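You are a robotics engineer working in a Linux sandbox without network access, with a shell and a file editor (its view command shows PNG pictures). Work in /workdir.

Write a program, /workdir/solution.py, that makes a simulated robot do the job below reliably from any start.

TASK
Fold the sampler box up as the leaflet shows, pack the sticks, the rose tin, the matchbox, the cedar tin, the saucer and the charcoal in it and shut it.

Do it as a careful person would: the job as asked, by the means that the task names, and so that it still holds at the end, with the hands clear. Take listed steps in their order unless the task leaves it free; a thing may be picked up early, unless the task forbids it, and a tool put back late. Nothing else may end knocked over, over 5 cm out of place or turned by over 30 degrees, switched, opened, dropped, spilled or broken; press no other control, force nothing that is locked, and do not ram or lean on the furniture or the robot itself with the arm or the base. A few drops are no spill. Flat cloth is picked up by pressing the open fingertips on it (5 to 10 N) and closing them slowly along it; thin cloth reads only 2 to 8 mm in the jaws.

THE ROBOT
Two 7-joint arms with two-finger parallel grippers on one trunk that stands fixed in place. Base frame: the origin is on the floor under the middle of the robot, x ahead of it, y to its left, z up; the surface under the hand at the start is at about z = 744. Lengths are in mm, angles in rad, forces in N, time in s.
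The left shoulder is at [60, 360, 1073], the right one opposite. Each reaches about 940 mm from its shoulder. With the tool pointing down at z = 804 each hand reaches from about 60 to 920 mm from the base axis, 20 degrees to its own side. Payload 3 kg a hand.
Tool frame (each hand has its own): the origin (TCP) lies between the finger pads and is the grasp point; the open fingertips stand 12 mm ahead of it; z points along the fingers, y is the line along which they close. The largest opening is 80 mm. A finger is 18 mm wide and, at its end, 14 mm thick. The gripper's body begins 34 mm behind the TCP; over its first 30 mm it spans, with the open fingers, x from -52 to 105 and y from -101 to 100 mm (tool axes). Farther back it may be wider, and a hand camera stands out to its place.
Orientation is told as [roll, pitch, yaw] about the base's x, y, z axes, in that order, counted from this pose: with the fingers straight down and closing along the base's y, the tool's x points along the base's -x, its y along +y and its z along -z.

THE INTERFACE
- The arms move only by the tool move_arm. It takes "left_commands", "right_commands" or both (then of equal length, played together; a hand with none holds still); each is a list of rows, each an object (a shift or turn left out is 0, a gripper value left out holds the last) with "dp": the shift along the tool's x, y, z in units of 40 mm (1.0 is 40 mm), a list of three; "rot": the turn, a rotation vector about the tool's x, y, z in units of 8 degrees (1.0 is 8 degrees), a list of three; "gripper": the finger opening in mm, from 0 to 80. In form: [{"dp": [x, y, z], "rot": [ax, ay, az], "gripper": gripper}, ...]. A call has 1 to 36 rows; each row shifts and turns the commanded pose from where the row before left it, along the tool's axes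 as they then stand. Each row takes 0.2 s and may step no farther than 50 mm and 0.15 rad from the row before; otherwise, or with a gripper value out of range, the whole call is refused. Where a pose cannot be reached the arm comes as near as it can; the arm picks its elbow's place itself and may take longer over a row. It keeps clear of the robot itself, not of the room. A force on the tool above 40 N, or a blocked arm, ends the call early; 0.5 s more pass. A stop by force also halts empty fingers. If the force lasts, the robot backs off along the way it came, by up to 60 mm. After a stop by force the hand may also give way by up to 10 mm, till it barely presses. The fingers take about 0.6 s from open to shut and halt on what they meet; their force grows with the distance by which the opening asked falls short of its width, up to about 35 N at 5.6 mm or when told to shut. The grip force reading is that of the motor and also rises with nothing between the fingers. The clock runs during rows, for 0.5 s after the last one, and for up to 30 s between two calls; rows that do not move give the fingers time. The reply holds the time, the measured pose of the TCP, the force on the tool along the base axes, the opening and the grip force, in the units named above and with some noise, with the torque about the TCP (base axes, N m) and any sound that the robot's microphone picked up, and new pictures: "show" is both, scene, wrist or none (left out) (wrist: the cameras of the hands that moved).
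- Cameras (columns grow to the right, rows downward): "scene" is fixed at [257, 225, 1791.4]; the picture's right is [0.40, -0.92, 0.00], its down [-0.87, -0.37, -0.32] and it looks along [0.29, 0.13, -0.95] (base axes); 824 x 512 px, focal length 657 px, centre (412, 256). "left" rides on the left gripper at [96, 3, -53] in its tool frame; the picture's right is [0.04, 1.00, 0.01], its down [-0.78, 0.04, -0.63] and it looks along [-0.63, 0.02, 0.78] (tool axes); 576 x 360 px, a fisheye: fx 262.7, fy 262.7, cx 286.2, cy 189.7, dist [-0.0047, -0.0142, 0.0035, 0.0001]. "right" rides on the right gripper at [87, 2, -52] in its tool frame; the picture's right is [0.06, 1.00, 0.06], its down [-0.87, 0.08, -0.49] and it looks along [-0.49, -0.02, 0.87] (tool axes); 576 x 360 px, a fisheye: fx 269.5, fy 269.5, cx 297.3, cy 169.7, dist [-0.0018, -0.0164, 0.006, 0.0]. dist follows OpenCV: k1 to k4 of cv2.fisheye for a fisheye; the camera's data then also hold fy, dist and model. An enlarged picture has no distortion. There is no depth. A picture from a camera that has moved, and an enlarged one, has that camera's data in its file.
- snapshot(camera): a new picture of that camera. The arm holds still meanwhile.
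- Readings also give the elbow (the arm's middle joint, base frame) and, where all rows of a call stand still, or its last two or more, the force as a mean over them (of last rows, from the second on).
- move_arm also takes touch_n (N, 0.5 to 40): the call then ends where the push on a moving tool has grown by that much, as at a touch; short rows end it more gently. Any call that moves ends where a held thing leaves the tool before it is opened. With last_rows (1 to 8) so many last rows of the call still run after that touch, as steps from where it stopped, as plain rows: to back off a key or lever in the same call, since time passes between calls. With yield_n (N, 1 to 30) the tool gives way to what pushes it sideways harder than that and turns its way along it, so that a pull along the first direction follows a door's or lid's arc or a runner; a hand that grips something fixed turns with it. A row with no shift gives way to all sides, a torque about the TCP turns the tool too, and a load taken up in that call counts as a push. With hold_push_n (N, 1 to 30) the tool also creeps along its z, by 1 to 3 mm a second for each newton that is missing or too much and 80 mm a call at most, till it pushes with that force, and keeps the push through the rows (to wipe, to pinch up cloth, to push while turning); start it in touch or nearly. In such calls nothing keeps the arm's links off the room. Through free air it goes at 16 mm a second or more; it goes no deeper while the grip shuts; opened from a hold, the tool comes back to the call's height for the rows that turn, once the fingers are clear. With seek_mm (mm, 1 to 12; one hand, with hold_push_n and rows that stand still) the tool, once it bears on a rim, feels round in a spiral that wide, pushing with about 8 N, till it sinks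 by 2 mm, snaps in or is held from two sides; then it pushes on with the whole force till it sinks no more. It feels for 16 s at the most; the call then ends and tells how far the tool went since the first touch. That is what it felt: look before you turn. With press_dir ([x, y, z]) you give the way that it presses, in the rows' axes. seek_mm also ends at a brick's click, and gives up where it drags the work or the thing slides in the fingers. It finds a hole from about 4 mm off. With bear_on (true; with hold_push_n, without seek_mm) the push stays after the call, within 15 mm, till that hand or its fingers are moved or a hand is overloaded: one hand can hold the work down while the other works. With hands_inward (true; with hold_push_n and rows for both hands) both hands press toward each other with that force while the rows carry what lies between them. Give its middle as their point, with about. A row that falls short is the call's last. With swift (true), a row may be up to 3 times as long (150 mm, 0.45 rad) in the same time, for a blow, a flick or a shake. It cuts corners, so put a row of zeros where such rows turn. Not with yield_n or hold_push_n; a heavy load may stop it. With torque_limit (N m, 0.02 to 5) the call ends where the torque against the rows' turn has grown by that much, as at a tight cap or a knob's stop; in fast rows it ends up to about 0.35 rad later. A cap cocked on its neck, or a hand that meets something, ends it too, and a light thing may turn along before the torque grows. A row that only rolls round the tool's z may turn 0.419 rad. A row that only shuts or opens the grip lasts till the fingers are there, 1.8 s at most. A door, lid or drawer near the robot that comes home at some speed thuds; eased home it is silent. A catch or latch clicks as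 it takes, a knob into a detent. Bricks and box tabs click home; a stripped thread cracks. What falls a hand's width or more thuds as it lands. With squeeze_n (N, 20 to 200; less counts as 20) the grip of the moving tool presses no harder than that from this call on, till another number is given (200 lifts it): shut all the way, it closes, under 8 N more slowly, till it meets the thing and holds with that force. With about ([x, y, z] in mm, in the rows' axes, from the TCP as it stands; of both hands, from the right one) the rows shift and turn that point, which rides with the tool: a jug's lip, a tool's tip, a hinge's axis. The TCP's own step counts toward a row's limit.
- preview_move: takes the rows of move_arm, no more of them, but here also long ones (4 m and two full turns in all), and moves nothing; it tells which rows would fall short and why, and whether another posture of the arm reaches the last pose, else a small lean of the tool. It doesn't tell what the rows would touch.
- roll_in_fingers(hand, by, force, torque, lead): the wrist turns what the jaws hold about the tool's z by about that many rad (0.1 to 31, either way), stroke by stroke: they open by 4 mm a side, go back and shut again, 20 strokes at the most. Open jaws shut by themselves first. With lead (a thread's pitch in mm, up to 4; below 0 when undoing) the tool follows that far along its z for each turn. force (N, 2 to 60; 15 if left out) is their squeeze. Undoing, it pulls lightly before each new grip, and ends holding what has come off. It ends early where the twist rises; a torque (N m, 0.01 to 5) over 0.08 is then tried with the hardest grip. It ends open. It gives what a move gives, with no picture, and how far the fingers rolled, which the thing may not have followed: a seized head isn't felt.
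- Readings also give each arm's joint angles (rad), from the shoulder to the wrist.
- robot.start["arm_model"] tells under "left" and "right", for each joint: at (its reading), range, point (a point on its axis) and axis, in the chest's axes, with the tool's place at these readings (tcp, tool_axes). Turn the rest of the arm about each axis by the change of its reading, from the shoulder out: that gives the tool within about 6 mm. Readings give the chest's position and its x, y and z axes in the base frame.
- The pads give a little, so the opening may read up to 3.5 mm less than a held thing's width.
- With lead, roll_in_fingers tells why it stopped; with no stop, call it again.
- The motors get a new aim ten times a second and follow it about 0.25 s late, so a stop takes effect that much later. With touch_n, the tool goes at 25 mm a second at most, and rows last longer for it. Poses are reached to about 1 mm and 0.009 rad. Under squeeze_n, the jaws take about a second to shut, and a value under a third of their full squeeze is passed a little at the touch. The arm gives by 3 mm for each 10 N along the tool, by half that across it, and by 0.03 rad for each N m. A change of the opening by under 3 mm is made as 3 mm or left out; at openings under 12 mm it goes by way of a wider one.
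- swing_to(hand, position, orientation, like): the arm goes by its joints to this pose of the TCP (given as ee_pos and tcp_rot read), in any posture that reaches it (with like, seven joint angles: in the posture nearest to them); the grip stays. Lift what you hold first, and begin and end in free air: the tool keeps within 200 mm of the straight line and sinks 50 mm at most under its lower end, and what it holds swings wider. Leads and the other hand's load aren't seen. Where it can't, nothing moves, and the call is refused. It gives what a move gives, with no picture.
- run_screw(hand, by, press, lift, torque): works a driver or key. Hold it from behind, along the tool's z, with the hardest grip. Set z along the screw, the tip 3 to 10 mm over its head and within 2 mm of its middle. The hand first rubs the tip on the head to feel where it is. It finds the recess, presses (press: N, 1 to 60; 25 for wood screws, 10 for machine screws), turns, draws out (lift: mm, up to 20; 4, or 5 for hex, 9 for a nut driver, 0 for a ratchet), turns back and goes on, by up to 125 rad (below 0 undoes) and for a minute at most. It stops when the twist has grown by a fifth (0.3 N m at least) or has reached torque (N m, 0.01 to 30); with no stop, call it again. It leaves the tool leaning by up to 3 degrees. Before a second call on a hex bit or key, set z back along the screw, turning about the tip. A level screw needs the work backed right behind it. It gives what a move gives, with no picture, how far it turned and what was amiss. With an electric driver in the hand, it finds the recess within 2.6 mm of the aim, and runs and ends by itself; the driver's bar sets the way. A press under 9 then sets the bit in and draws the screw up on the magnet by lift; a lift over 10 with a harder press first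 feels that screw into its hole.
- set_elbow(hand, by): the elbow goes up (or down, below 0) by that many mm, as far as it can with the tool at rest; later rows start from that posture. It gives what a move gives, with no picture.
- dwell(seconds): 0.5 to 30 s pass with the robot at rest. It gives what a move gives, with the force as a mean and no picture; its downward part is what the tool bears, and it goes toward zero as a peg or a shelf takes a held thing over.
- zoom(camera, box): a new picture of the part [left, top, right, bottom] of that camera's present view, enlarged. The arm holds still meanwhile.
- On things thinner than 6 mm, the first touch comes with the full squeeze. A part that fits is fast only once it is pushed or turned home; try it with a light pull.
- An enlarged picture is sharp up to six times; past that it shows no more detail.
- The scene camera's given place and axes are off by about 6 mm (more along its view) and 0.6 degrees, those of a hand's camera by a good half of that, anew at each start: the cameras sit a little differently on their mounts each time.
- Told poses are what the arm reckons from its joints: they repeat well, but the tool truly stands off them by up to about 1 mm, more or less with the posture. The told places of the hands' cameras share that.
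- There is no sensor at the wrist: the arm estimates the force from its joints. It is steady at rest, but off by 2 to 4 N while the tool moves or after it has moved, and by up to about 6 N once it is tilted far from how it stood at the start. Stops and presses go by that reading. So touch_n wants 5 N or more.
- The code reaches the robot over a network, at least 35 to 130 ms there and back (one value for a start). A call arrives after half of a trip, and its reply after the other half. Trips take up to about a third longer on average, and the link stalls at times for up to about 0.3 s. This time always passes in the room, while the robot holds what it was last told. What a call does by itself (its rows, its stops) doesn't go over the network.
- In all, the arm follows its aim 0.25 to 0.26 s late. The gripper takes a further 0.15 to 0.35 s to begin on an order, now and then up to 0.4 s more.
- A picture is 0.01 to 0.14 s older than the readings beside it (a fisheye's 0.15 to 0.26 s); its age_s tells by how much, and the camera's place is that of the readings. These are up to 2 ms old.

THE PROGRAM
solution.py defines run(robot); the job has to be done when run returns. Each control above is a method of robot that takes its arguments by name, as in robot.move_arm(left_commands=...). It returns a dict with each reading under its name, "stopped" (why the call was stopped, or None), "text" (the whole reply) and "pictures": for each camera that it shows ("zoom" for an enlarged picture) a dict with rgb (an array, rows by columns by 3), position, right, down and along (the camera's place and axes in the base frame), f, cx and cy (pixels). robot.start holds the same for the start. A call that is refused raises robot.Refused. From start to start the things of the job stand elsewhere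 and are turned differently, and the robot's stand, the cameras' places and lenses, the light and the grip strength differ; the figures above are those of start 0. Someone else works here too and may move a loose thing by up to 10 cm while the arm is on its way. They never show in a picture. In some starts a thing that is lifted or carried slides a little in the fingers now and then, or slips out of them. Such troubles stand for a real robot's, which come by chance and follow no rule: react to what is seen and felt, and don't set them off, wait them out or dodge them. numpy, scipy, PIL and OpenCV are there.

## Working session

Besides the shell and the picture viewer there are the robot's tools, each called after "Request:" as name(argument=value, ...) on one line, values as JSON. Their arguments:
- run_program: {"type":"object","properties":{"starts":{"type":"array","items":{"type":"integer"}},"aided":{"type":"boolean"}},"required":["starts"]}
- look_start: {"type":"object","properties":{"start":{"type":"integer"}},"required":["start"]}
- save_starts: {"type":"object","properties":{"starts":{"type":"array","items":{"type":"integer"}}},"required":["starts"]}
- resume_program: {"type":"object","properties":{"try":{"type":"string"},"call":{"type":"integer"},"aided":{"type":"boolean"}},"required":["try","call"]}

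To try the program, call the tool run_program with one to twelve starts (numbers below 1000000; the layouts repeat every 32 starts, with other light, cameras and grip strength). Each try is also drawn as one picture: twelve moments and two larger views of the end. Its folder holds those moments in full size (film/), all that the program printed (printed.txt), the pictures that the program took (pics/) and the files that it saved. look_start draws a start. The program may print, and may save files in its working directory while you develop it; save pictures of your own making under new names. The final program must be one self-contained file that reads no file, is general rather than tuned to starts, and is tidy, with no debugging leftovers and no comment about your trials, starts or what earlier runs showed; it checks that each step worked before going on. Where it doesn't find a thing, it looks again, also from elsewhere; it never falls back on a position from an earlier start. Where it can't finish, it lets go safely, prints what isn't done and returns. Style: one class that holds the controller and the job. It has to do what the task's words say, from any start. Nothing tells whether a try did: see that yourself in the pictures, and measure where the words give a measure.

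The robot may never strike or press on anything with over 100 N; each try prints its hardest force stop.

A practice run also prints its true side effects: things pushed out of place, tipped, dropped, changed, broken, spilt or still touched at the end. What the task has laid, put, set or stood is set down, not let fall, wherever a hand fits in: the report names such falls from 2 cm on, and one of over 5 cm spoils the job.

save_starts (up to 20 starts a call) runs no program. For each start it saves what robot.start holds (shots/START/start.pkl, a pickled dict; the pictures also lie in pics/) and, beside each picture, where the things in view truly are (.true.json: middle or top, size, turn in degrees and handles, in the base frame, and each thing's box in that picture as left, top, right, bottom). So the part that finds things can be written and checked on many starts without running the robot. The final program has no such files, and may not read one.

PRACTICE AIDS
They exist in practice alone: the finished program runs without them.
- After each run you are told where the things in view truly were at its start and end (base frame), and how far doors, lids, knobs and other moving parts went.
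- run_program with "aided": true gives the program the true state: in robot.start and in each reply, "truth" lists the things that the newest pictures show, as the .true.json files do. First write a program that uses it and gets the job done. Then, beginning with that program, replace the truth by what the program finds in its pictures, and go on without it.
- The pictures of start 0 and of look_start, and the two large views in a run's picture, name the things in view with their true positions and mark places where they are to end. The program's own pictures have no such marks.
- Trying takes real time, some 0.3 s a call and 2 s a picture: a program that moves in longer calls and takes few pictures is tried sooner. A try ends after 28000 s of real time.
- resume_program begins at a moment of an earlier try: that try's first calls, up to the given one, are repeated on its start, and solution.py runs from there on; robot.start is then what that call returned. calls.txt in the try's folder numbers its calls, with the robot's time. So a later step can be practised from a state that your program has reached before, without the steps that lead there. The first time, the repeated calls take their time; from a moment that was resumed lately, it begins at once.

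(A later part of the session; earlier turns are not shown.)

```bash
cd /workdir; grep -E 'FAIL|:' /tmp/dry.txt | head -80; wc -l src/*.py
```

```text
t_dry.py: env FROM='pack the sticks' TO='shut the lid' (states cached in /tmp/dry), V=1 verbose (BIG output). Added keep_off_wall guard (set_elbow), askew grasps, park off wall.
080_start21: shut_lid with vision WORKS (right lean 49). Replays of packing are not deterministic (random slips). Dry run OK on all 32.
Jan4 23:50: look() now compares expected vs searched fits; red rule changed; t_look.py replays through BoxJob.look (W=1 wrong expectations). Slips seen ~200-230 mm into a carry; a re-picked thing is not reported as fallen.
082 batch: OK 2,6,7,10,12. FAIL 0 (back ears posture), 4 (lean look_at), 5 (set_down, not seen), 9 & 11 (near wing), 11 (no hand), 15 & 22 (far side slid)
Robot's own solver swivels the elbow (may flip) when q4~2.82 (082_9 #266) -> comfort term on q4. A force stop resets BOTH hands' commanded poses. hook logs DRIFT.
0 189s ro,sa,95.,75. FAIL fold the back ears there is no place for the box that both arms reach [1428, 1436] ront wall:bendl-12 ront wall:bendl-12
2 541s ce,95...,170,95..,190..,st,ro,ma,ce,sa,ch,ch  far side:elbow-1
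  211 src/a_model.py
  277 src/b_vision.py
  154 src/c_arm.py
  172 src/d_things.py
  339 src/e_job.py
  380 src/f_fold.py
  292 src/g_pack.py
   64 src/h_main.py
 1889 total
```

```bash
cd /workdir; ps aux | grep t_dry | head; cat /tmp/dry.txt | cut -c1-250; cat src/a_model.py src/c_arm.py
```

```text
agent    12157  0.0  0.0   4320  2652 ?        S    23:55   0:00 grep t_dry
0 189s ro,sa,95.,75. FAIL fold the back ears there is no place for the box that both arms reach [1428, 1436] ront wall:bendl-12 ront wall:bendl-12
1 534s ch,95..........,st,ro,ma,ce,ce,sa,ch
2 541s ce,95...,170,95..,190..,st,ro,ma,ce,sa,ch,ch  far side:elbow-1
"""Folds the sampler box, packs it and shuts it.

Lengths are in mm and angles in degrees, joint angles aside. The box frame has its origin on the
table under the middle of the box's floor, X across the table away from the robot, Y toward the
lid and Z up. "Near" and "far" name the two sides as the robot sees them.
"""
import math
from contextlib import suppress
from functools import partial
from itertools import islice

import cv2
import numpy as np
from scipy.optimize import minimize
from scipy.spatial.transform import Rotation

HANDS = ('left', 'right')
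OTHER = {'left': 'right', 'right': 'left'}
DOWN = np.diag([-1.0, 1.0, -1.0])       # tool axes at roll = pitch = yaw = 0
TIP = 12.0                              # fingertips ahead of the TCP
CARD = 3.0                              # thickness of the card
TABLE_DEPTH = 520.0                     # from the table's edge to the wall behind it
TABLE_END = 410.0                       # from the leaflet's right end to the wall on the right
LEAFLET_FOOT = 316.0                    # from the table's edge to the leaflet, which leans back
LEAFLET_SLOPE = 0.65


# ---------------------------------------------------------------------------------------------
# Geometry
# ---------------------------------------------------------------------------------------------

def vec(*values):
    return np.array(values, float)


def cos(degrees):
    return math.cos(math.radians(degrees))


def sin(degrees):
    return math.sin(math.radians(degrees))


def turn(axis, degrees):
    """Rotation matrix about a unit axis."""
    x, y, z = axis
    c, s = cos(degrees), sin(degrees)
    k = 1 - c
    return np.array([[c + x * x * k, x * y * k - z * s, x * z * k + y * s],
                     [y * x * k + z * s, c + y * y * k, y * z * k - x * s],
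                     [z * x * k - y * s, z * y * k + x * s, c + z * z * k]])


def rx(degrees):
    return turn((1, 0, 0), degrees)


def ry(degrees):
    return turn((0, 1, 0), degrees)


def rz(degrees):
    return turn((0, 0, 1), degrees)


def rotvec(matrix):
    return Rotation.from_matrix(matrix).as_rotvec()


def rotation(vector):
    return Rotation.from_rotvec(vector).as_matrix()


def wrap(degrees, period=360):
    return (degrees + period / 2) % period - period / 2


def prism(outline, bottom, top):
    """Half spaces (normal, offset) of a convex prism; the first is its top."""
    points = np.array(outline, float)
    planes = [(0, 0, 1, top), (0, 0, -1, -bottom)]
    for a, b in zip(points, np.roll(points, -1, 0)):
        normal = vec(b[1] - a[1], a[0] - b[0]) / np.linalg.norm(b - a)
        normal *= np.sign(normal @ (a - points.mean(0)))
        planes.append((*normal, 0, normal @ a))
    return np.array(planes)


def block(x0, x1, y0, y1, z0, z1):
    return prism([(x0, y0), (x1, y0), (x1, y1), (x0, y1)], z0, z1)


def placed(planes, position, axes):
    normals = planes[:, :3] @ axes.T
    return np.c_[normals, planes[:, 3] + normals @ position]


def least_gap(points, solids):
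    """About how near the points come to the solids; below zero where one is inside."""
    return min((planes[:, :3] @ points.T - planes[:, 3:]).max(0).min() for planes in solids)


def cast(origin, rays, solids):
    """For each ray, the first solid that it meets (-1 for none) and the face through which."""
    first = np.full(len(rays), -1)
    face = np.zeros(len(rays), int)
    depth = np.full(len(rays), np.inf)
    for index, planes in enumerate(solids):
        slope = planes[:, :3] @ rays.T + 1e-12
        reach = (planes[:, 3] - planes[:, :3] @ origin)[:, None] / slope
        entries = np.where(slope < 0, reach, -np.inf)
        entry = entries.max(0)
        hit = (entry < np.where(slope > 0, reach, np.inf).min(0)) & (entry > 0) & (entry < depth)
        first[hit], face[hit], depth[hit] = index, entries[:, hit].argmax(0), entry[hit]
    return first, face


# ---------------------------------------------------------------------------------------------
# The blank
# ---------------------------------------------------------------------------------------------

def both_sides(half):
    return half + [(-x, y) for x, y in reversed(half)]


def cut_pattern():
    """name: (parent, a point on the hinge, the way outward from it, outline), parents first."""
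    panels = {
        'floor': (None, (0, 0), (0, 1), both_sides([(86.5, -86.5), (86.5, 86.5)])),
        'front wall': ('floor', (0, -86.5), (0, -1), both_sides([(87.8, -135.6), (87.8, -86.5)])),
        'wall top': ('front wall', (0, -135.6), (0, -1), both_sides([(83.7, -142.5), (83.7, -135.6)])),
        'inner wall': ('wall top', (0, -142.5), (0, -1), both_sides([(80.8, -190), (83.7, -142.5)])),
        'back wall': ('floor', (0, 86.5), (0, 1), both_sides([(86.5, 86.5), (86.5, 135.5)])),
        'lid': ('back wall', (0, 135.5), (0, 1), both_sides([(82.2, 135.5), (82.2, 299)])),
        'flap': ('lid', (0, 299), (0, 1), both_sides([(77.5, 299), (65.7, 339.5)])),
    }
    for side, sign in (('near', -1), ('far', 1)):
        for name, parent, hinge, outward, outline in (
                ('side', 'floor', (86.5, 0), (1, 0), [(86.5, -83.2), (135.5, -83.2), (135.5, 83.2), (86.5, 83.2)]),
                ('front ear', side + ' side', (0, -83.2), (0, -1),
                 [(89.6, -83.2), (133.5, -83.2), (133.5, -123.5), (123.5, -143.5), (89.6, -143.5)]),
                ('back ear', side + ' side', (0, 83.2), (0, 1),
                 [(89.6, 83.2), (133.5, 83.2), (133.5, 120), (123.5, 140), (89.6, 140)]),
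                ('wing', 'lid', (82.2, 0), (1, 0),
                 [(82.2, 142), (90.3, 143.5), (98.4, 149), (106.8, 158.5), (115, 171), (123, 186.5),
                  (123, 276.2), (82.2, 292)])):
            panels[f'{side} {name}'] = (parent, (sign * hinge[0], hinge[1]), (sign * outward[0], outward[1]),
                                        [(sign * x, y) for x, y in outline])
    return panels


PANELS = cut_pattern()
HINGES = list(PANELS)[1:]
LOCKED = ['front wall', 'wall top', 'inner wall', 'near side', 'far side', 'near front ear', 'far front ear']
SLOTS = [[(sign * 29.5, -82.4), (sign * 66, -82.4), (sign * 66, -77.9), (sign * 29.5, -77.9)] for sign in (-1, 1)]
TABS = [[(sign * 30, -190), (sign * 65.3, -190), (sign * 63.5, -193), (sign * 32, -193)] for sign in (-1, 1)]
# Pieces as a camera sees them: (panel, outline, bottom, top, whether the top face is white).
PIECES = ([(name, panel[3], 0, CARD, True) for name, panel in PANELS.items()]
          + [('inner wall', tab, 0, CARD, True) for tab in TABS]
          + [('floor', slot, CARD, CARD + 0.05, False) for slot in SLOTS])
PIECE_SOLIDS = [prism(*piece[1:4]) for piece in PIECES]


def panel_frames(box):
    """Where each panel is in the base frame, for a box state as flat_box gives it."""
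    frames = {'floor': (vec(box['x'], box['y'], box['z'] + box['lift']), rz(box['yaw']) @ rx(box['pitch']) @ ry(box['roll']))}
    for name in HINGES:
        parent, hinge, outward, _ = PANELS[name]
        position, axes = frames[parent]
        pivot = vec(*hinge, CARD / 2)
        fold = turn((outward[1], -outward[0], 0), box[name])
        frames[name] = position + axes @ (pivot - fold @ pivot), axes @ fold
    return frames


def edge_samples(spacing=5.0):
    """Points along all cut edges of the flat blank, with their directions and their pieces."""
    points, directions, pieces = [], [], []
    for index, (_, outline, bottom, top, white) in enumerate(PIECES):
        for z in (top, bottom) if white else (top,):
            corners = np.array([(x, y, z) for x, y in outline])
            for a, b in zip(corners, np.roll(corners, -1, 0)):
                count = int(np.linalg.norm(b - a) / spacing)
                points += [a + (b - a) * (k + 0.5) / count for k in range(count)]
                directions += [(b - a) / np.linalg.norm(b - a)] * count
                pieces += [index] * count
    return np.array(points), np.array(directions), np.array(pieces)


EDGE_POINTS, EDGE_DIRECTIONS, EDGE_PIECES = edge_samples()


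def edges_at(box, chosen=slice(None)):
    """The chosen edge samples and their directions in the base frame."""
    frames = panel_frames(box)
    position = np.array([frames[piece[0]][0] for piece in PIECES])[EDGE_PIECES[chosen]]
    axes = np.array([frames[piece[0]][1] for piece in PIECES])[EDGE_PIECES[chosen]]
    return (position + np.einsum('nij,nj->ni', axes, EDGE_POINTS[chosen]),
            np.einsum('nij,nj->ni', axes, EDGE_DIRECTIONS[chosen]))


def on_lid(wall, lid, along, out):
    """A point near the lid's middle line, in the box frame, where back wall and lid have these slopes."""
    return (15, 86.5 + 49 * cos(wall) + along * cos(lid) + out * sin(lid),
            1.5 + 49 * sin(wall) + along * sin(lid) - out * cos(lid))


def flat_box(x, y, z, yaw):
    return dict(x=x, y=y, z=z, yaw=yaw, **dict.fromkeys(['lift', 'pitch', 'roll', *HINGES], 0.0))


# ---------------------------------------------------------------------------------------------
# Arms
# ---------------------------------------------------------------------------------------------

ARM_LENGTH = 719.0                      # shoulder to wrist, stretched
ELBOW_BEND = 2.85                       # the bend at which the forearm is too near the shoulder
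WRIST_BACK, WRIST_ASIDE = 207.0, 88.0   # the wrist's place behind and beside the TCP


def arm_of(start, hand):
    """The arm's model in the base frame, with a cautious guess of where the wall on the right is."""
    model = start['arm_model'][hand]
    chest, axes = vec(*start['chest position']), np.array(start['chest axes'])
    axis = np.array(model['axis']) @ axes
    return dict(at=vec(*model['at']), range=np.array(model['range']), point=np.array(model['point']) @ axes + chest,
                axis=axis / np.linalg.norm(axis, axis=1, keepdims=True), tcp=vec(*model['tcp']) @ axes + chest,
                tool=(np.array(model['tool_axes']) @ axes).T, side=1 if hand == 'left' else -1, wall=vec(0, 1, 0, -590))


def forward(arm, joints):
    """For many postures at once: TCP, tool axes, a point on each joint, and the Jacobian."""
    axes, shift = np.tile(np.eye(3), (len(joints), 1, 1)), np.zeros((len(joints), 3))
    points, spins = [], []
    for point, axis, angle in zip(arm['point'], arm['axis'], (joints - arm['at']).T):
        points.append(axes @ point + shift)
        spins.append(axes @ axis)
        axes = axes @ rotation(np.outer(angle, axis))
        shift = points[-1] - axes @ point
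    tcp, points, spins = axes @ arm['tcp'] + shift, np.stack(points, 1), np.stack(spins, 1)
    jacobian = np.concatenate([np.cross(spins, tcp[:, None] - points) / 1000, spins], 2).transpose(0, 2, 1)
    return tcp, axes @ arm['tool'], points, jacobian


def solve(arm, joints, pose, rounds):
    """The postures nearest to the given ones that reach the pose, and by how much each misses it."""
    for _ in range(rounds):
        tcp, axes, _, jacobian = forward(arm, joints)
        miss = np.concatenate([(pose[0] - tcp) / 1000, rotvec(pose[1] @ axes.transpose(0, 2, 1))], 1)
        back = jacobian.transpose(0, 2, 1)
        step = (back @ np.linalg.solve(jacobian @ back + 1e-5 * np.eye(6), miss[..., None]))[..., 0]
        joints = np.clip(joints + step / np.maximum(abs(step).max(1, keepdims=True) / 0.3, 1), *arm['range'].T)
    return joints, abs(miss).max(1)


def between(a, b, share):
    return a[0] + (b[0] - a[0]) * share, a[1] @ rotation(rotvec(a[1].T @ b[1]) * share)


def backed(pose, distance, grip=None):
    """The pose drawn back along the fingers."""
    return pose[0] - distance * pose[1][:, 2], pose[1], grip


def raised(pose, height, grip=None):
    return pose[0] + vec(0, 0, height), pose[1], grip


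def steps_between(a, b, stride, twist):
    angle = math.degrees(np.linalg.norm(rotvec(a[1].T @ b[1])))
    return max(1, math.ceil(np.linalg.norm(b[0] - a[0]) / stride), math.ceil(angle / twist))


def balls(arm, joints, also=None):
    """Middles and radii of balls that stand for the forearm, the wrist and the hand, the last `also` at another pose."""
    tcp, axes, points, jacobian = forward(arm, joints)
    elbow, wrist = points[:, 3], points[:, 4]
    forearm, motor = arm['side'] * jacobian[:, 3:, 4], -arm['side'] * jacobian[:, 3:, 5]
    parts = [(elbow + 60 * jacobian[:, 3:, 3], 66), (elbow - 60 * jacobian[:, 3:, 3], 66), (wrist + 280 * forearm, 62),
             (wrist + 190 * forearm + 30 * motor, 55), (wrist + 90 * forearm + 85 * motor, 38), (wrist + 80 * motor, 55), (wrist, 55)]
    hands = [(tcp, axes)] + ([(also[0][None], also[1][None])] if also else [])
    parts += [(tcp + axes @ vec(*at), radius) for tcp, axes in hands for at, radius in (
        ((0, 0, -250), 50), ((0, 0, -200), 46), ((0, 0, -150), 46), ((0, 72, -65), 34), ((0, -72, -65), 34),
        ((-10, 0, -75), 44), ((92, 0, -65), 28), ((0, 0, -10), 25))]
    return np.stack([middle for middle, _ in parts], 1), vec(*[radius for _, radius in parts])


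def clearance(ours, theirs):
    """The least gap between either forearm and the other arm with its hand."""
    gaps = np.linalg.norm(ours[0][:, :, None] - theirs[0][:, None], axis=-1) - ours[1][:, None] - theirs[1]
    return np.minimum(gaps[:, :7].min((1, 2)), gaps[:, :, :7].min((1, 2)))


def off_wall(arm, joints, count=None):
    """How well each posture keeps its first `count` balls off the wall on the right; 1 is ample."""
    middles, radii = balls(arm, joints)
    return ((middles @ arm['wall'][:3] - arm['wall'][3] - radii)[:, :count].min(1) - 20) / 30


def comfort(arm, joints, other):
    """How far each posture is from limits, singular poses, the other arm, the wall and an awkward elbow; 1 is ample."""
    _, _, points, jacobian = forward(arm, joints)
    elbow = points[:, 3] - arm['point'][0]
    return np.min([np.minimum(joints - arm['range'][:, 0], arm['range'][:, 1] - joints).min(1) / 0.35,
                   np.linalg.svd(jacobian, compute_uv=False)[:, -1] / 0.07,
                   (clearance(balls(arm, joints), other) - 25) / 50 if other else np.ones(len(joints)),
                   off_wall(arm, joints, 10), (ELBOW_BEND - joints[:, 3]) / 0.2,
                   (elbow[:, 2] + 130) / 120, (elbow[:, 0] + 260) / 60], 0)


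def good_postures(arm, now, poses, other=None):
    """Postures at the first pose from which the arm can follow all the poses, with their comfort, the best first."""
    toward = poses[0][0] - arm['point'][0]
    bearing = -arm['side'] * math.atan2(toward[1], toward[0])
    seeds = [now] + [(bearing + swivel, lean, -swivel, 2.0, 0.5 * swivel * lean, 1.0, roll)
                     for swivel in np.arange(-1.8, 1.9, 0.3) for lean in (-0.4, 0.3, 0.8) for roll in (-2.4, 0.8)]
    first, miss = solve(arm, np.array(seeds), poses[0], 30)
    first = first[miss < 1e-3]
    if not len(first):
        return []
    joints, worst = first, comfort(arm, first, other)
    for share in (0.3, 0.5, 0.7):
        worst = np.minimum(worst, off_wall(arm, now + share * (first - now)) + 0.3)
    for a, b in zip(poses, poses[1:]):
        count = steps_between(a, b, 30, 8)
        for k in range(count):
            joints, miss = solve(arm, joints, between(a, b, (k + 1) / count), 3)
            worst = np.minimum(worst, comfort(arm, joints, other) - 100 * miss)
    start = forward(arm, now[None])[0]
    bulge = np.linalg.norm(forward(arm, (first + now) / 2)[0] - (start + poses[0][0]) / 2, axis=1)
    outward = balls(arm, joints)[0][:, 1:6, 1].mean(1) * arm['side']
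    score = np.minimum(worst, 1) - np.maximum(bulge - 50, 0) / 60 + outward / 400 - 0.03 * abs(first - now).max(1)
    return [(first[k], worst[k]) for k in np.argsort(-score) if worst[k] > 0.05]


def spare_reach(arm, pose):
    offset = pose[0] - WRIST_BACK * pose[1][:, 2] - arm['point'][0]
    along = offset @ pose[1][:, 2]
    return ARM_LENGTH - math.hypot(math.sqrt(offset @ offset - along ** 2) - WRIST_ASIDE, along)


def lattice(xs, ys, zs):
    return np.stack(np.meshgrid(xs, ys, zs), -1).reshape(-1, 3).astype(float)


def finger_points(pose, opening):
    half = np.vstack([lattice((-9, 0, 9), opening / 2 + vec(0, 14), (TIP, 0)),
                      lattice((-10, 10), opening / 2 + vec(12, 26), (-20, -32))])
    return pose[0] + np.vstack([half, half * (1, -1, 1)]) @ pose[1].T


BODY_POINTS = np.vstack([lattice((-30, 0, 30), range(-100, 101, 10), (-34, -65, -100)),
                         lattice((-52,), (-40, 0, 40), (-35, -100)),
                         lattice((60, 85, 110), (-35, 0, 35), (-45, -100)),
                         lattice((-70, 0, 70), (-70, 0, 70), (-170, -260))])


def hand_solids(pose, opening):
    """Blocks that enclose a hand and its wrist."""
    gap = opening / 2
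    return [placed(solid, *pose) for solid in (
        block(-12, 12, gap - 2, gap + 30, -36, 15), block(-12, 12, -gap - 30, 2 - gap, -36, 15),
        block(-56, 36, -105, 105, -130, -31), block(30, 125, -40, 40, -110, -35), block(-75, 75, -75, 75, -330, -100))]
```

```bash
cd /workdir; cat src/e_job.py
```

```text
# ---------------------------------------------------------------------------------------------
# The job
# ---------------------------------------------------------------------------------------------

# Ways of the fingers round an ear. The longer a crease is held, the less it springs back.
BACK_EAR_WAY = [(116, 123), (70, 119), (52, 105), (45, 82), (52, 68), *[(62, 59)] * 8, (45, 82), (45, 120)]
FRONT_EAR_WAY = [(116, 123), (70, 119), (52, 105), (45, 82), (52, 68), *[(60, 59)] * 3, (45, 82), (45, 120)]
LEANING_EAR_WAY = [(136, 122), (86, 118), (61, 100), (59, 78), (61, 100), (76, 135)]


class Setback(Exception):
    """A move or a step did not go as it should."""


class BoxJob:
    """Moves the two arms, keeps track of the box and the things, and does the job."""

    def __init__(self, robot):
        self.robot = robot
        self.reading = robot.start
        self.arms = {hand: arm_of(robot.start, hand) for hand in HANDS}
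        self.aim = {hand: self.measured(hand) for hand in HANDS}
        self.jaws = {hand: 80.0 for hand in HANDS}
        self.errors = {name: np.zeros(6) for name in (*HANDS, 'scene')}
        self.palettes = {name: [vec(0, 0.03), vec(0.12, 0.28)] for name in self.errors}
        self.holds = dict.fromkeys(HANDS)       # per hand: what it holds, and the TCP's height when it took it
        self.box = None
        self.loose = [name for name in HINGES if name != 'wall top']        # the hinges that are measured
        self.edge = None                        # a point on the table's edge, and the yaw across the table
        self.leaflet = None                     # its right end, along that edge
        self.station = None                     # the box's place of work, along that edge
        self.clicks = 0                         # how many tabs have been heard to go home
        self.things = {}
        self.packed = []

    # ----- Moving -----------------------------------------------------------------------------

    def measured(self, hand):
        axes = Rotation.from_euler('xyz', self.reading[hand + '_tcp_rot']).as_matrix() @ DOWN
        return vec(*self.reading[hand + '_ee_pos']), axes

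    def joints(self, hand):
        return vec(*self.reading[hand + '_joint angles'])

    def opening(self, hand):
        return self.reading[hand + '_grip_width']

    def force(self, hand):
        return vec(*self.reading[hand + '_wrist_force'])

    def to_base(self, point):
        return vec(self.box['x'], self.box['y'], self.box['z']) + rz(self.box['yaw']) @ vec(*point)

    def to_box(self, point):
        return rz(-self.box['yaw']) @ (point - self.to_base((0, 0, 0)))

    def pose(self, point, turned, at=(0, 0, TIP), grip=None):
        """The pose that puts the tool's point `at` on a point of the box frame.

        `turned` is the turn, in the box's axes, from fingers down and closing along Y.
        """
        axes = rz(self.box['yaw']) @ turned @ DOWN
        return self.to_base(point) - axes @ vec(*at), axes, grip

    def move(self, left=(), right=(), stride=40, twist=8, hold=0, **options):
        """Leads one hand or both through their poses, in rows of at most `stride` and `twist`."""
        ways = {hand: way for hand, way in zip(HANDS, (left, right)) if way}
        tracks = {hand: [(*self.aim[hand], self.jaws[hand])] for hand in ways}
        for goals in zip(*ways.values()):
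            count = max(steps_between(tracks[hand][-1], goal, stride, twist) for hand, goal in zip(ways, goals))
            for hand, goal in zip(ways, goals):
                last = tracks[hand][-1]
                widen = 0 if goal[2] is None else goal[2] - last[2]
                tracks[hand] += [(*between(last, goal, k / count), last[2] + widen * k / count)
                                 for k in range(1, count + 1)]
        moving = [hand for hand, track in tracks.items() if any((row[0] != track[0][0]).any() for row in track)]
        if 'right' in moving:
            self.keep_off_wall(tracks['right'])
        for track in tracks.values():
            track += track[-1:] * hold
        while len(track) > 1:
            rows = {}
            for hand, track in tracks.items():
                rows[hand + '_commands'] = [
                    dict(dp=(a[1].T @ (b[0] - a[0]) / 40).tolist(), rot=(np.degrees(rotvec(a[1].T @ b[1])) / 8).tolist(),
                         gripper=float(np.clip(b[2], 0, 80))) for a, b in zip(track, track[1:37])]
                del track[:len(rows[hand + '_commands'])]
                self.aim[hand], self.jaws[hand] = track[0][:2], track[0][2]
            self.reading = self.robot.move_arm(**rows, **options)
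            self.clicks += self.reading['text'].count('click')
            stopped = self.reading['stopped']
            short = [hand for hand in moving if self.fell_short(hand)]
            for hand in HANDS if stopped else short:
                self.aim[hand] = self.measured(hand)
            if stopped and 'left the tool' in stopped:
                if any(self.holds[hand] and self.opening(hand) < 1.2 or self.carries(hand) for hand in ways):
                    raise Setback('something slipped out of the fingers')
                return self.move(**{hand: way[-1:] for hand, way in ways.items()},
                                 stride=stride, twist=twist, hold=hold, **options)
            if stopped and 'touch_n' in options:
                break
            if stopped or short:
                raise Setback(stopped or f'the {short[0]} hand fell short')
        return self.reading

    def keep_off_wall(self, poses):
        """Raises the right elbow first, where following the poses would swing it out to the wall."""
        arm = self.arms['right']
        for _ in range(4):
            postures = [self.joints('right')[None]]
            for pose in poses[2::3] + poses[-1:]:
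                postures.append(solve(arm, postures[-1], pose, 3)[0])
            room = off_wall(arm, np.vstack(postures), 3)
            if room.min() > min(0, room[0] - 0.05):
                return
            self.reading = self.robot.set_elbow(hand='right', by=20)
        raise Setback('the right elbow would meet the wall')

    def carries(self, hand):
        return bool(self.holds[hand]) and self.holds[hand][0] in THINGS

    def fell_short(self, hand):
        miss = np.linalg.norm(self.measured(hand)[0] - self.aim[hand][0])
        return hand + ' hand out of reach' in self.reading['text'] or miss > 4 + np.linalg.norm(self.force(hand)) / 2

    def go(self, hand, *poses, **options):
        return self.move(**{hand: poses}, **options)

    def shifted(self, hand, shift):
        """The hand's aim, shifted along the box's axes."""
        return self.aim[hand][0] + rz(self.box['yaw']) @ vec(*shift), self.aim[hand][1], None

    def grip(self, hand, opening, hold=2, **options):
        self.jaws[hand] = opening
        self.go(hand, self.shifted(hand, (0, 0, 0)), hold=hold, **options)
        return self.opening(hand)

    def touch(self, hand, pose, force=8, stride=4):
        """Goes toward the pose, slowly; tells whether the hand met something on the way."""
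        return bool(self.go(hand, pose, stride=stride, touch_n=force)['stopped'])

    def close_on(self, hand, name, width, most=None, squeeze=200):
        found = self.grip(hand, 0, squeeze_n=squeeze)
        if not max(width - 5, width / 2) < found < (most or 1.1 * width + 2.5):
            raise Setback(f'the {name} is not between the fingers')
        self.holds[hand] = name, self.measured(hand)[0][2]

    def pinch(self, hand, name, width, pose, *later):
        """Takes a wall of the box between the fingers, unless they hold it already."""
        if self.holds[hand]:
            return
        self.travel(hand, backed(pose, 45), pose, *later, height=100)
        self.go(hand, backed(pose, 35, width + 24), hold=1)
        if self.touch(hand, pose, 12, 5):
            raise Setback(f'the fingers struck the {name}')
        self.close_on(hand, name, width)

    def release(self, hand, widen=25):
        self.holds[hand] = None
        self.grip(hand, min(self.opening(hand) + widen, 80), hold=1, squeeze_n=200)

    def travel(self, hand, *poses, beside=None, height=140):
        """Brings the hand above the first pose, in a posture from which it can follow them all.

        `beside` is a pose that the other hand is to take meanwhile.
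        """
        lifted = raised(self.aim[hand], max(self.box['z'] + height - self.aim[hand][0][2], 0))
        if np.linalg.norm(self.in_open(lifted)[0] - self.aim[hand][0]) > 5:
            self.go(hand, lifted, self.in_open(lifted))
        route = self.route(poses, height)
        for posture, _ in self.postures(hand, route, beside)[:12]:
            try:
                self.reading = self.robot.swing_to(
                    hand=hand, position=route[0][0].tolist(), like=posture.tolist(),
                    orientation=Rotation.from_matrix(route[0][1] @ DOWN).as_euler('xyz').tolist())
            except self.robot.Refused:
                continue
            self.aim[hand] = route[0][:2]
            if self.reading['stopped'] or self.fell_short(hand):
                self.aim[hand] = self.measured(hand)
                raise Setback(f'the {hand} arm was stopped on its way')
            if np.linalg.norm(route[1][0] - route[0][0]) > 1:
                self.go(hand, route[1])
            return
        raise Setback(f'the {hand} arm has no posture for the next move')

    def postures(self, hand, route, beside=None):
        other = balls(self.arms[OTHER[hand]], self.joints(OTHER[hand])[None], beside)
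        return good_postures(self.arms[hand], self.joints(hand), route, other)

    def route(self, poses, height):
        above = raised(poses[0], max(self.box['z'] + height - poses[0][0][2], 0))
        return [self.in_open(above), above, *poses]

    def in_open(self, pose):
        """The nearest pose at that height where the hand may turn without meeting the leaflet or a wall."""
        if self.leaflet is None:
            return raised(pose, 0)
        depth, along, height = self.on_table(pose[0])
        depth = min(depth, LEAFLET_FOOT - 115 + LEAFLET_SLOPE * height, TABLE_DEPTH - 140)
        return self.table_point(depth, max(along, self.leaflet - TABLE_END + 140), height), pose[1], None

    def walls(self):
        """The wall behind the table, the wall at its right end, and the leaflet."""
        walls = [[(-1, 0, 0, -TABLE_DEPTH)], [(0, 1, 0, self.leaflet - TABLE_END)],
                 [(-0.84, 0, 0.84 * LEAFLET_SLOPE, -0.84 * LEAFLET_FOOT), (0, -1, 0, -self.leaflet), (0, 0, 1, 270)]]
        return [placed(wall + vec(0, 0, 0, 6), self.edge[0], rz(self.edge[1])) for wall in walls]

    def ease(self, hand, poses):
        """How comfortably the arm can follow the poses: 1 is ample, 0 is not at all."""
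        room = least_gap(np.vstack([pose[0] + BODY_POINTS @ pose[1].T for pose in poses]), self.walls())
        if room < 0 or min(spare_reach(self.arms[hand], pose) for pose in poses) < 5:
            return 0
        postures = good_postures(self.arms[hand], self.joints(hand), self.route(poses, 110))
        return min(max((worst for _, worst in postures[:3]), default=0), room / 15)

    def park(self, hand):
        place = vec(380, 540 if hand == 'left' else -300, self.box['z'] + 250)
        wall = self.arms[hand]['wall']
        pose = self.within_reach(hand, (place + wall[:3] * max(0, 200 + wall[3] - wall[:3] @ place), DOWN, None))
        if np.linalg.norm(self.aim[hand][0] - pose[0]) > 10:
            self.travel(hand, pose)

    def within_reach(self, hand, pose):
        """A pose in free air, brought nearer to the shoulder or farther from it as need be."""
        position, axes, grip = pose
        away = (position - self.arms[hand]['point'][0]) * (1, 1, 0)
        position = position + away * max(0, 380 / np.linalg.norm(away) - 1)
        while spare_reach(self.arms[hand], (position, axes)) < 30:
            position = position - 5 * away / np.linalg.norm(away)
        return position, axes, grip

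    def lean_to_reach(self, hand, pose_at, least=0, most=45):
        """The smallest lean with which pose_at(lean) is in reach."""
        return next((lean for lean in range(least, most) if spare_reach(self.arms[hand], pose_at(lean)) > 14), most)

    # ----- Looking ----------------------------------------------------------------------------

    def view(self, name, picture=None):
        """A picture, with what is needed to fit the box to it."""
        picture = picture or self.robot.snapshot(camera=name)['pictures'][name]
        blockers = [solid for hand in HANDS for solid in hand_solids(self.measured(hand), self.opening(hand))]
        blockers += [thing_solid(self.things[packed], 3) for packed in self.packed if self.box['back wall'] < 60]
        self.palettes[name] = palette_of(corrected(picture, self.errors[name]), self.box, blockers, self.palettes[name])
        return dict(picture, name=name, blockers=blockers, palette=self.palettes[name],
                    materials=materials(picture['rgb'], self.palettes[name]),
                    brightness=picture['rgb'][..., 1:].mean(2, dtype=np.float32))

    def look(self, *hands, expect=None, widely=False):
        """Measures the box anew. `expect` holds guesses for the hinges that have just been moved.

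        Returns the share of the box's edges that are seen where they should be.
        """
        def fitted(hinges, trials, doubt):
            slack = dict(x=8, y=8, yaw=4, **{name: 15 if name in hinges else 2 for name in self.loose})
            box, _, share = fit_box(views, search_box(self.cameras(views), self.box, trials), slack, self.errors)
            return share - doubt, share, box

        self.box.update(expect or {})
        views = [self.view(hand) for hand in hands]
        moved = [name for name in self.loose if name in (expect or {})]
        fits = [fitted(moved, [], 0)]
        if moved:
            fits.append(fitted(moved, hinge_trials(moved), 0.02))
        if widely or max(fit[0] for fit in fits) < 0.4:
            fits.append(fitted(self.loose, place_trials(self.loose), 0 if widely else 0.15))
        _, share, self.box = max(fits, key=lambda fit: fit[0])
        return share

    def cameras(self, views):
        return [corrected(view, self.errors[view['name']]) for view in views]

    def require(self, name, low, high=180):
        if not low <= self.box[name] <= high:
            raise Setback(f'the {name} stands at {self.box[name]:.0f} degrees')

    def review(self):
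        """Looks at the whole box from above, without counting on what was known of it."""
        for _ in range(2):
            before = self.to_base((0, 0, 0))
            for hand, y, yaw in (('left', 230, -90), ('right', -110, 90)):
                self.travel(hand, self.within_reach(hand, self.pose((-20, y, 270), rz(yaw))), height=270)
            self.move(*[[raised(self.aim[hand], 0, 80)] for hand in HANDS], hold=1)
            if self.look(*HANDS, widely=True) > 0.45 and np.linalg.norm(self.to_box(before)) < 30:
                return

    def on_table(self, points):
        """Points of the base frame as depth behind the table's edge, way along it to the left, and height."""
        return (points - self.edge[0]) @ rz(self.edge[1])

    def table_point(self, depth, along, height=0):
        return self.edge[0] + rz(self.edge[1]) @ vec(depth, along, height)

    def from_edge(self, point=(0, 0, 0)):
        """How far a point of the box frame lies behind the table's edge."""
        return self.on_table(self.to_base(point))[0]

    def locate_blank(self):
        pictures = self.robot.start['pictures']
        for shift in (150, 150, 0):
            score, self.box = max((find_blank(picture, 742) for picture in pictures.values()), key=lambda found: found[0])
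            if score > 0.33:
                views = [self.view(name, pictures[name]) for name in HANDS]
                self.box = fit_box(views, self.box, dict(x=30, y=30, z=6, yaw=3), self.errors, reaches=(45, 30, 20, 12, 8))[0]
                return
            self.move(*[[(self.aim[hand][0] + vec(0, sign * shift, 0), self.aim[hand][1], None)]
                        for hand, sign in zip(HANDS, (1, 0))])
            pictures = {name: self.robot.snapshot(camera=name)['pictures'][name] for name in self.errors}
        raise Setback('the blank is nowhere to be seen')

    def survey(self):
        """Finds the blank, the table's height and edge, and how the hands' cameras really sit."""
        self.locate_blank()
        views = []
        for x, yaw, height in ((-70, 0, 150), (0, 90, 180), (10, 180, 150), (0, 90, 100)):
            for hand, y, sign in (('left', 200, -1), ('right', -130, 1)):
                self.travel(hand, self.within_reach(hand, self.pose((x, y, height), rz(sign * yaw))), height=100)
            self.reading = self.robot.dwell(seconds=0.5)
            views += [self.view(hand) for hand in HANDS]
        cameras = dict.fromkeys(HANDS, vec(4, 4, 4, 0.5, 0.5, 0.5))
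        self.box = fit_box(views, self.box, dict(x=10, y=10, z=8, yaw=2), self.errors, cameras, (25, 14, 8, 4, 2))[0]
        self.go('left', self.pose((30, 200, 14), rz(-90), grip=0))
        if not self.touch('left', self.pose((30, 200, -8), rz(-90)), 7, 0.8):
            raise Setback('the table is not felt where it is seen')
        self.box['z'] = self.measured('left')[0][2] - TIP - CARD
        self.go('left', self.pose((30, 200, 100), rz(-90)))
        self.box, self.errors, share = fit_box(views, self.box, dict(x=5, y=5, yaw=1), self.errors, cameras)
        support, *self.edge = find_table_edge(self.cameras(views[2:6]), self.box)
        if share < 0.5 or support < 20:
            raise Setback('the blank or the edge of the table is not seen well enough')
        self.leaflet = find_leaflet(self.cameras(views), self.edge)
        self.arms['right']['wall'], = self.walls()[1]
        self.station = self.on_table(self.to_base((0, 0, 0)))[1]
        self.station += self.toward_middle(50)

    def toward_middle(self, most):
        """A shift along the table's edge that brings the place of work nearer to the middle between the arms."""
        return -float(np.clip(self.table_point(95, self.station)[1] - 100, 0, most))
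```

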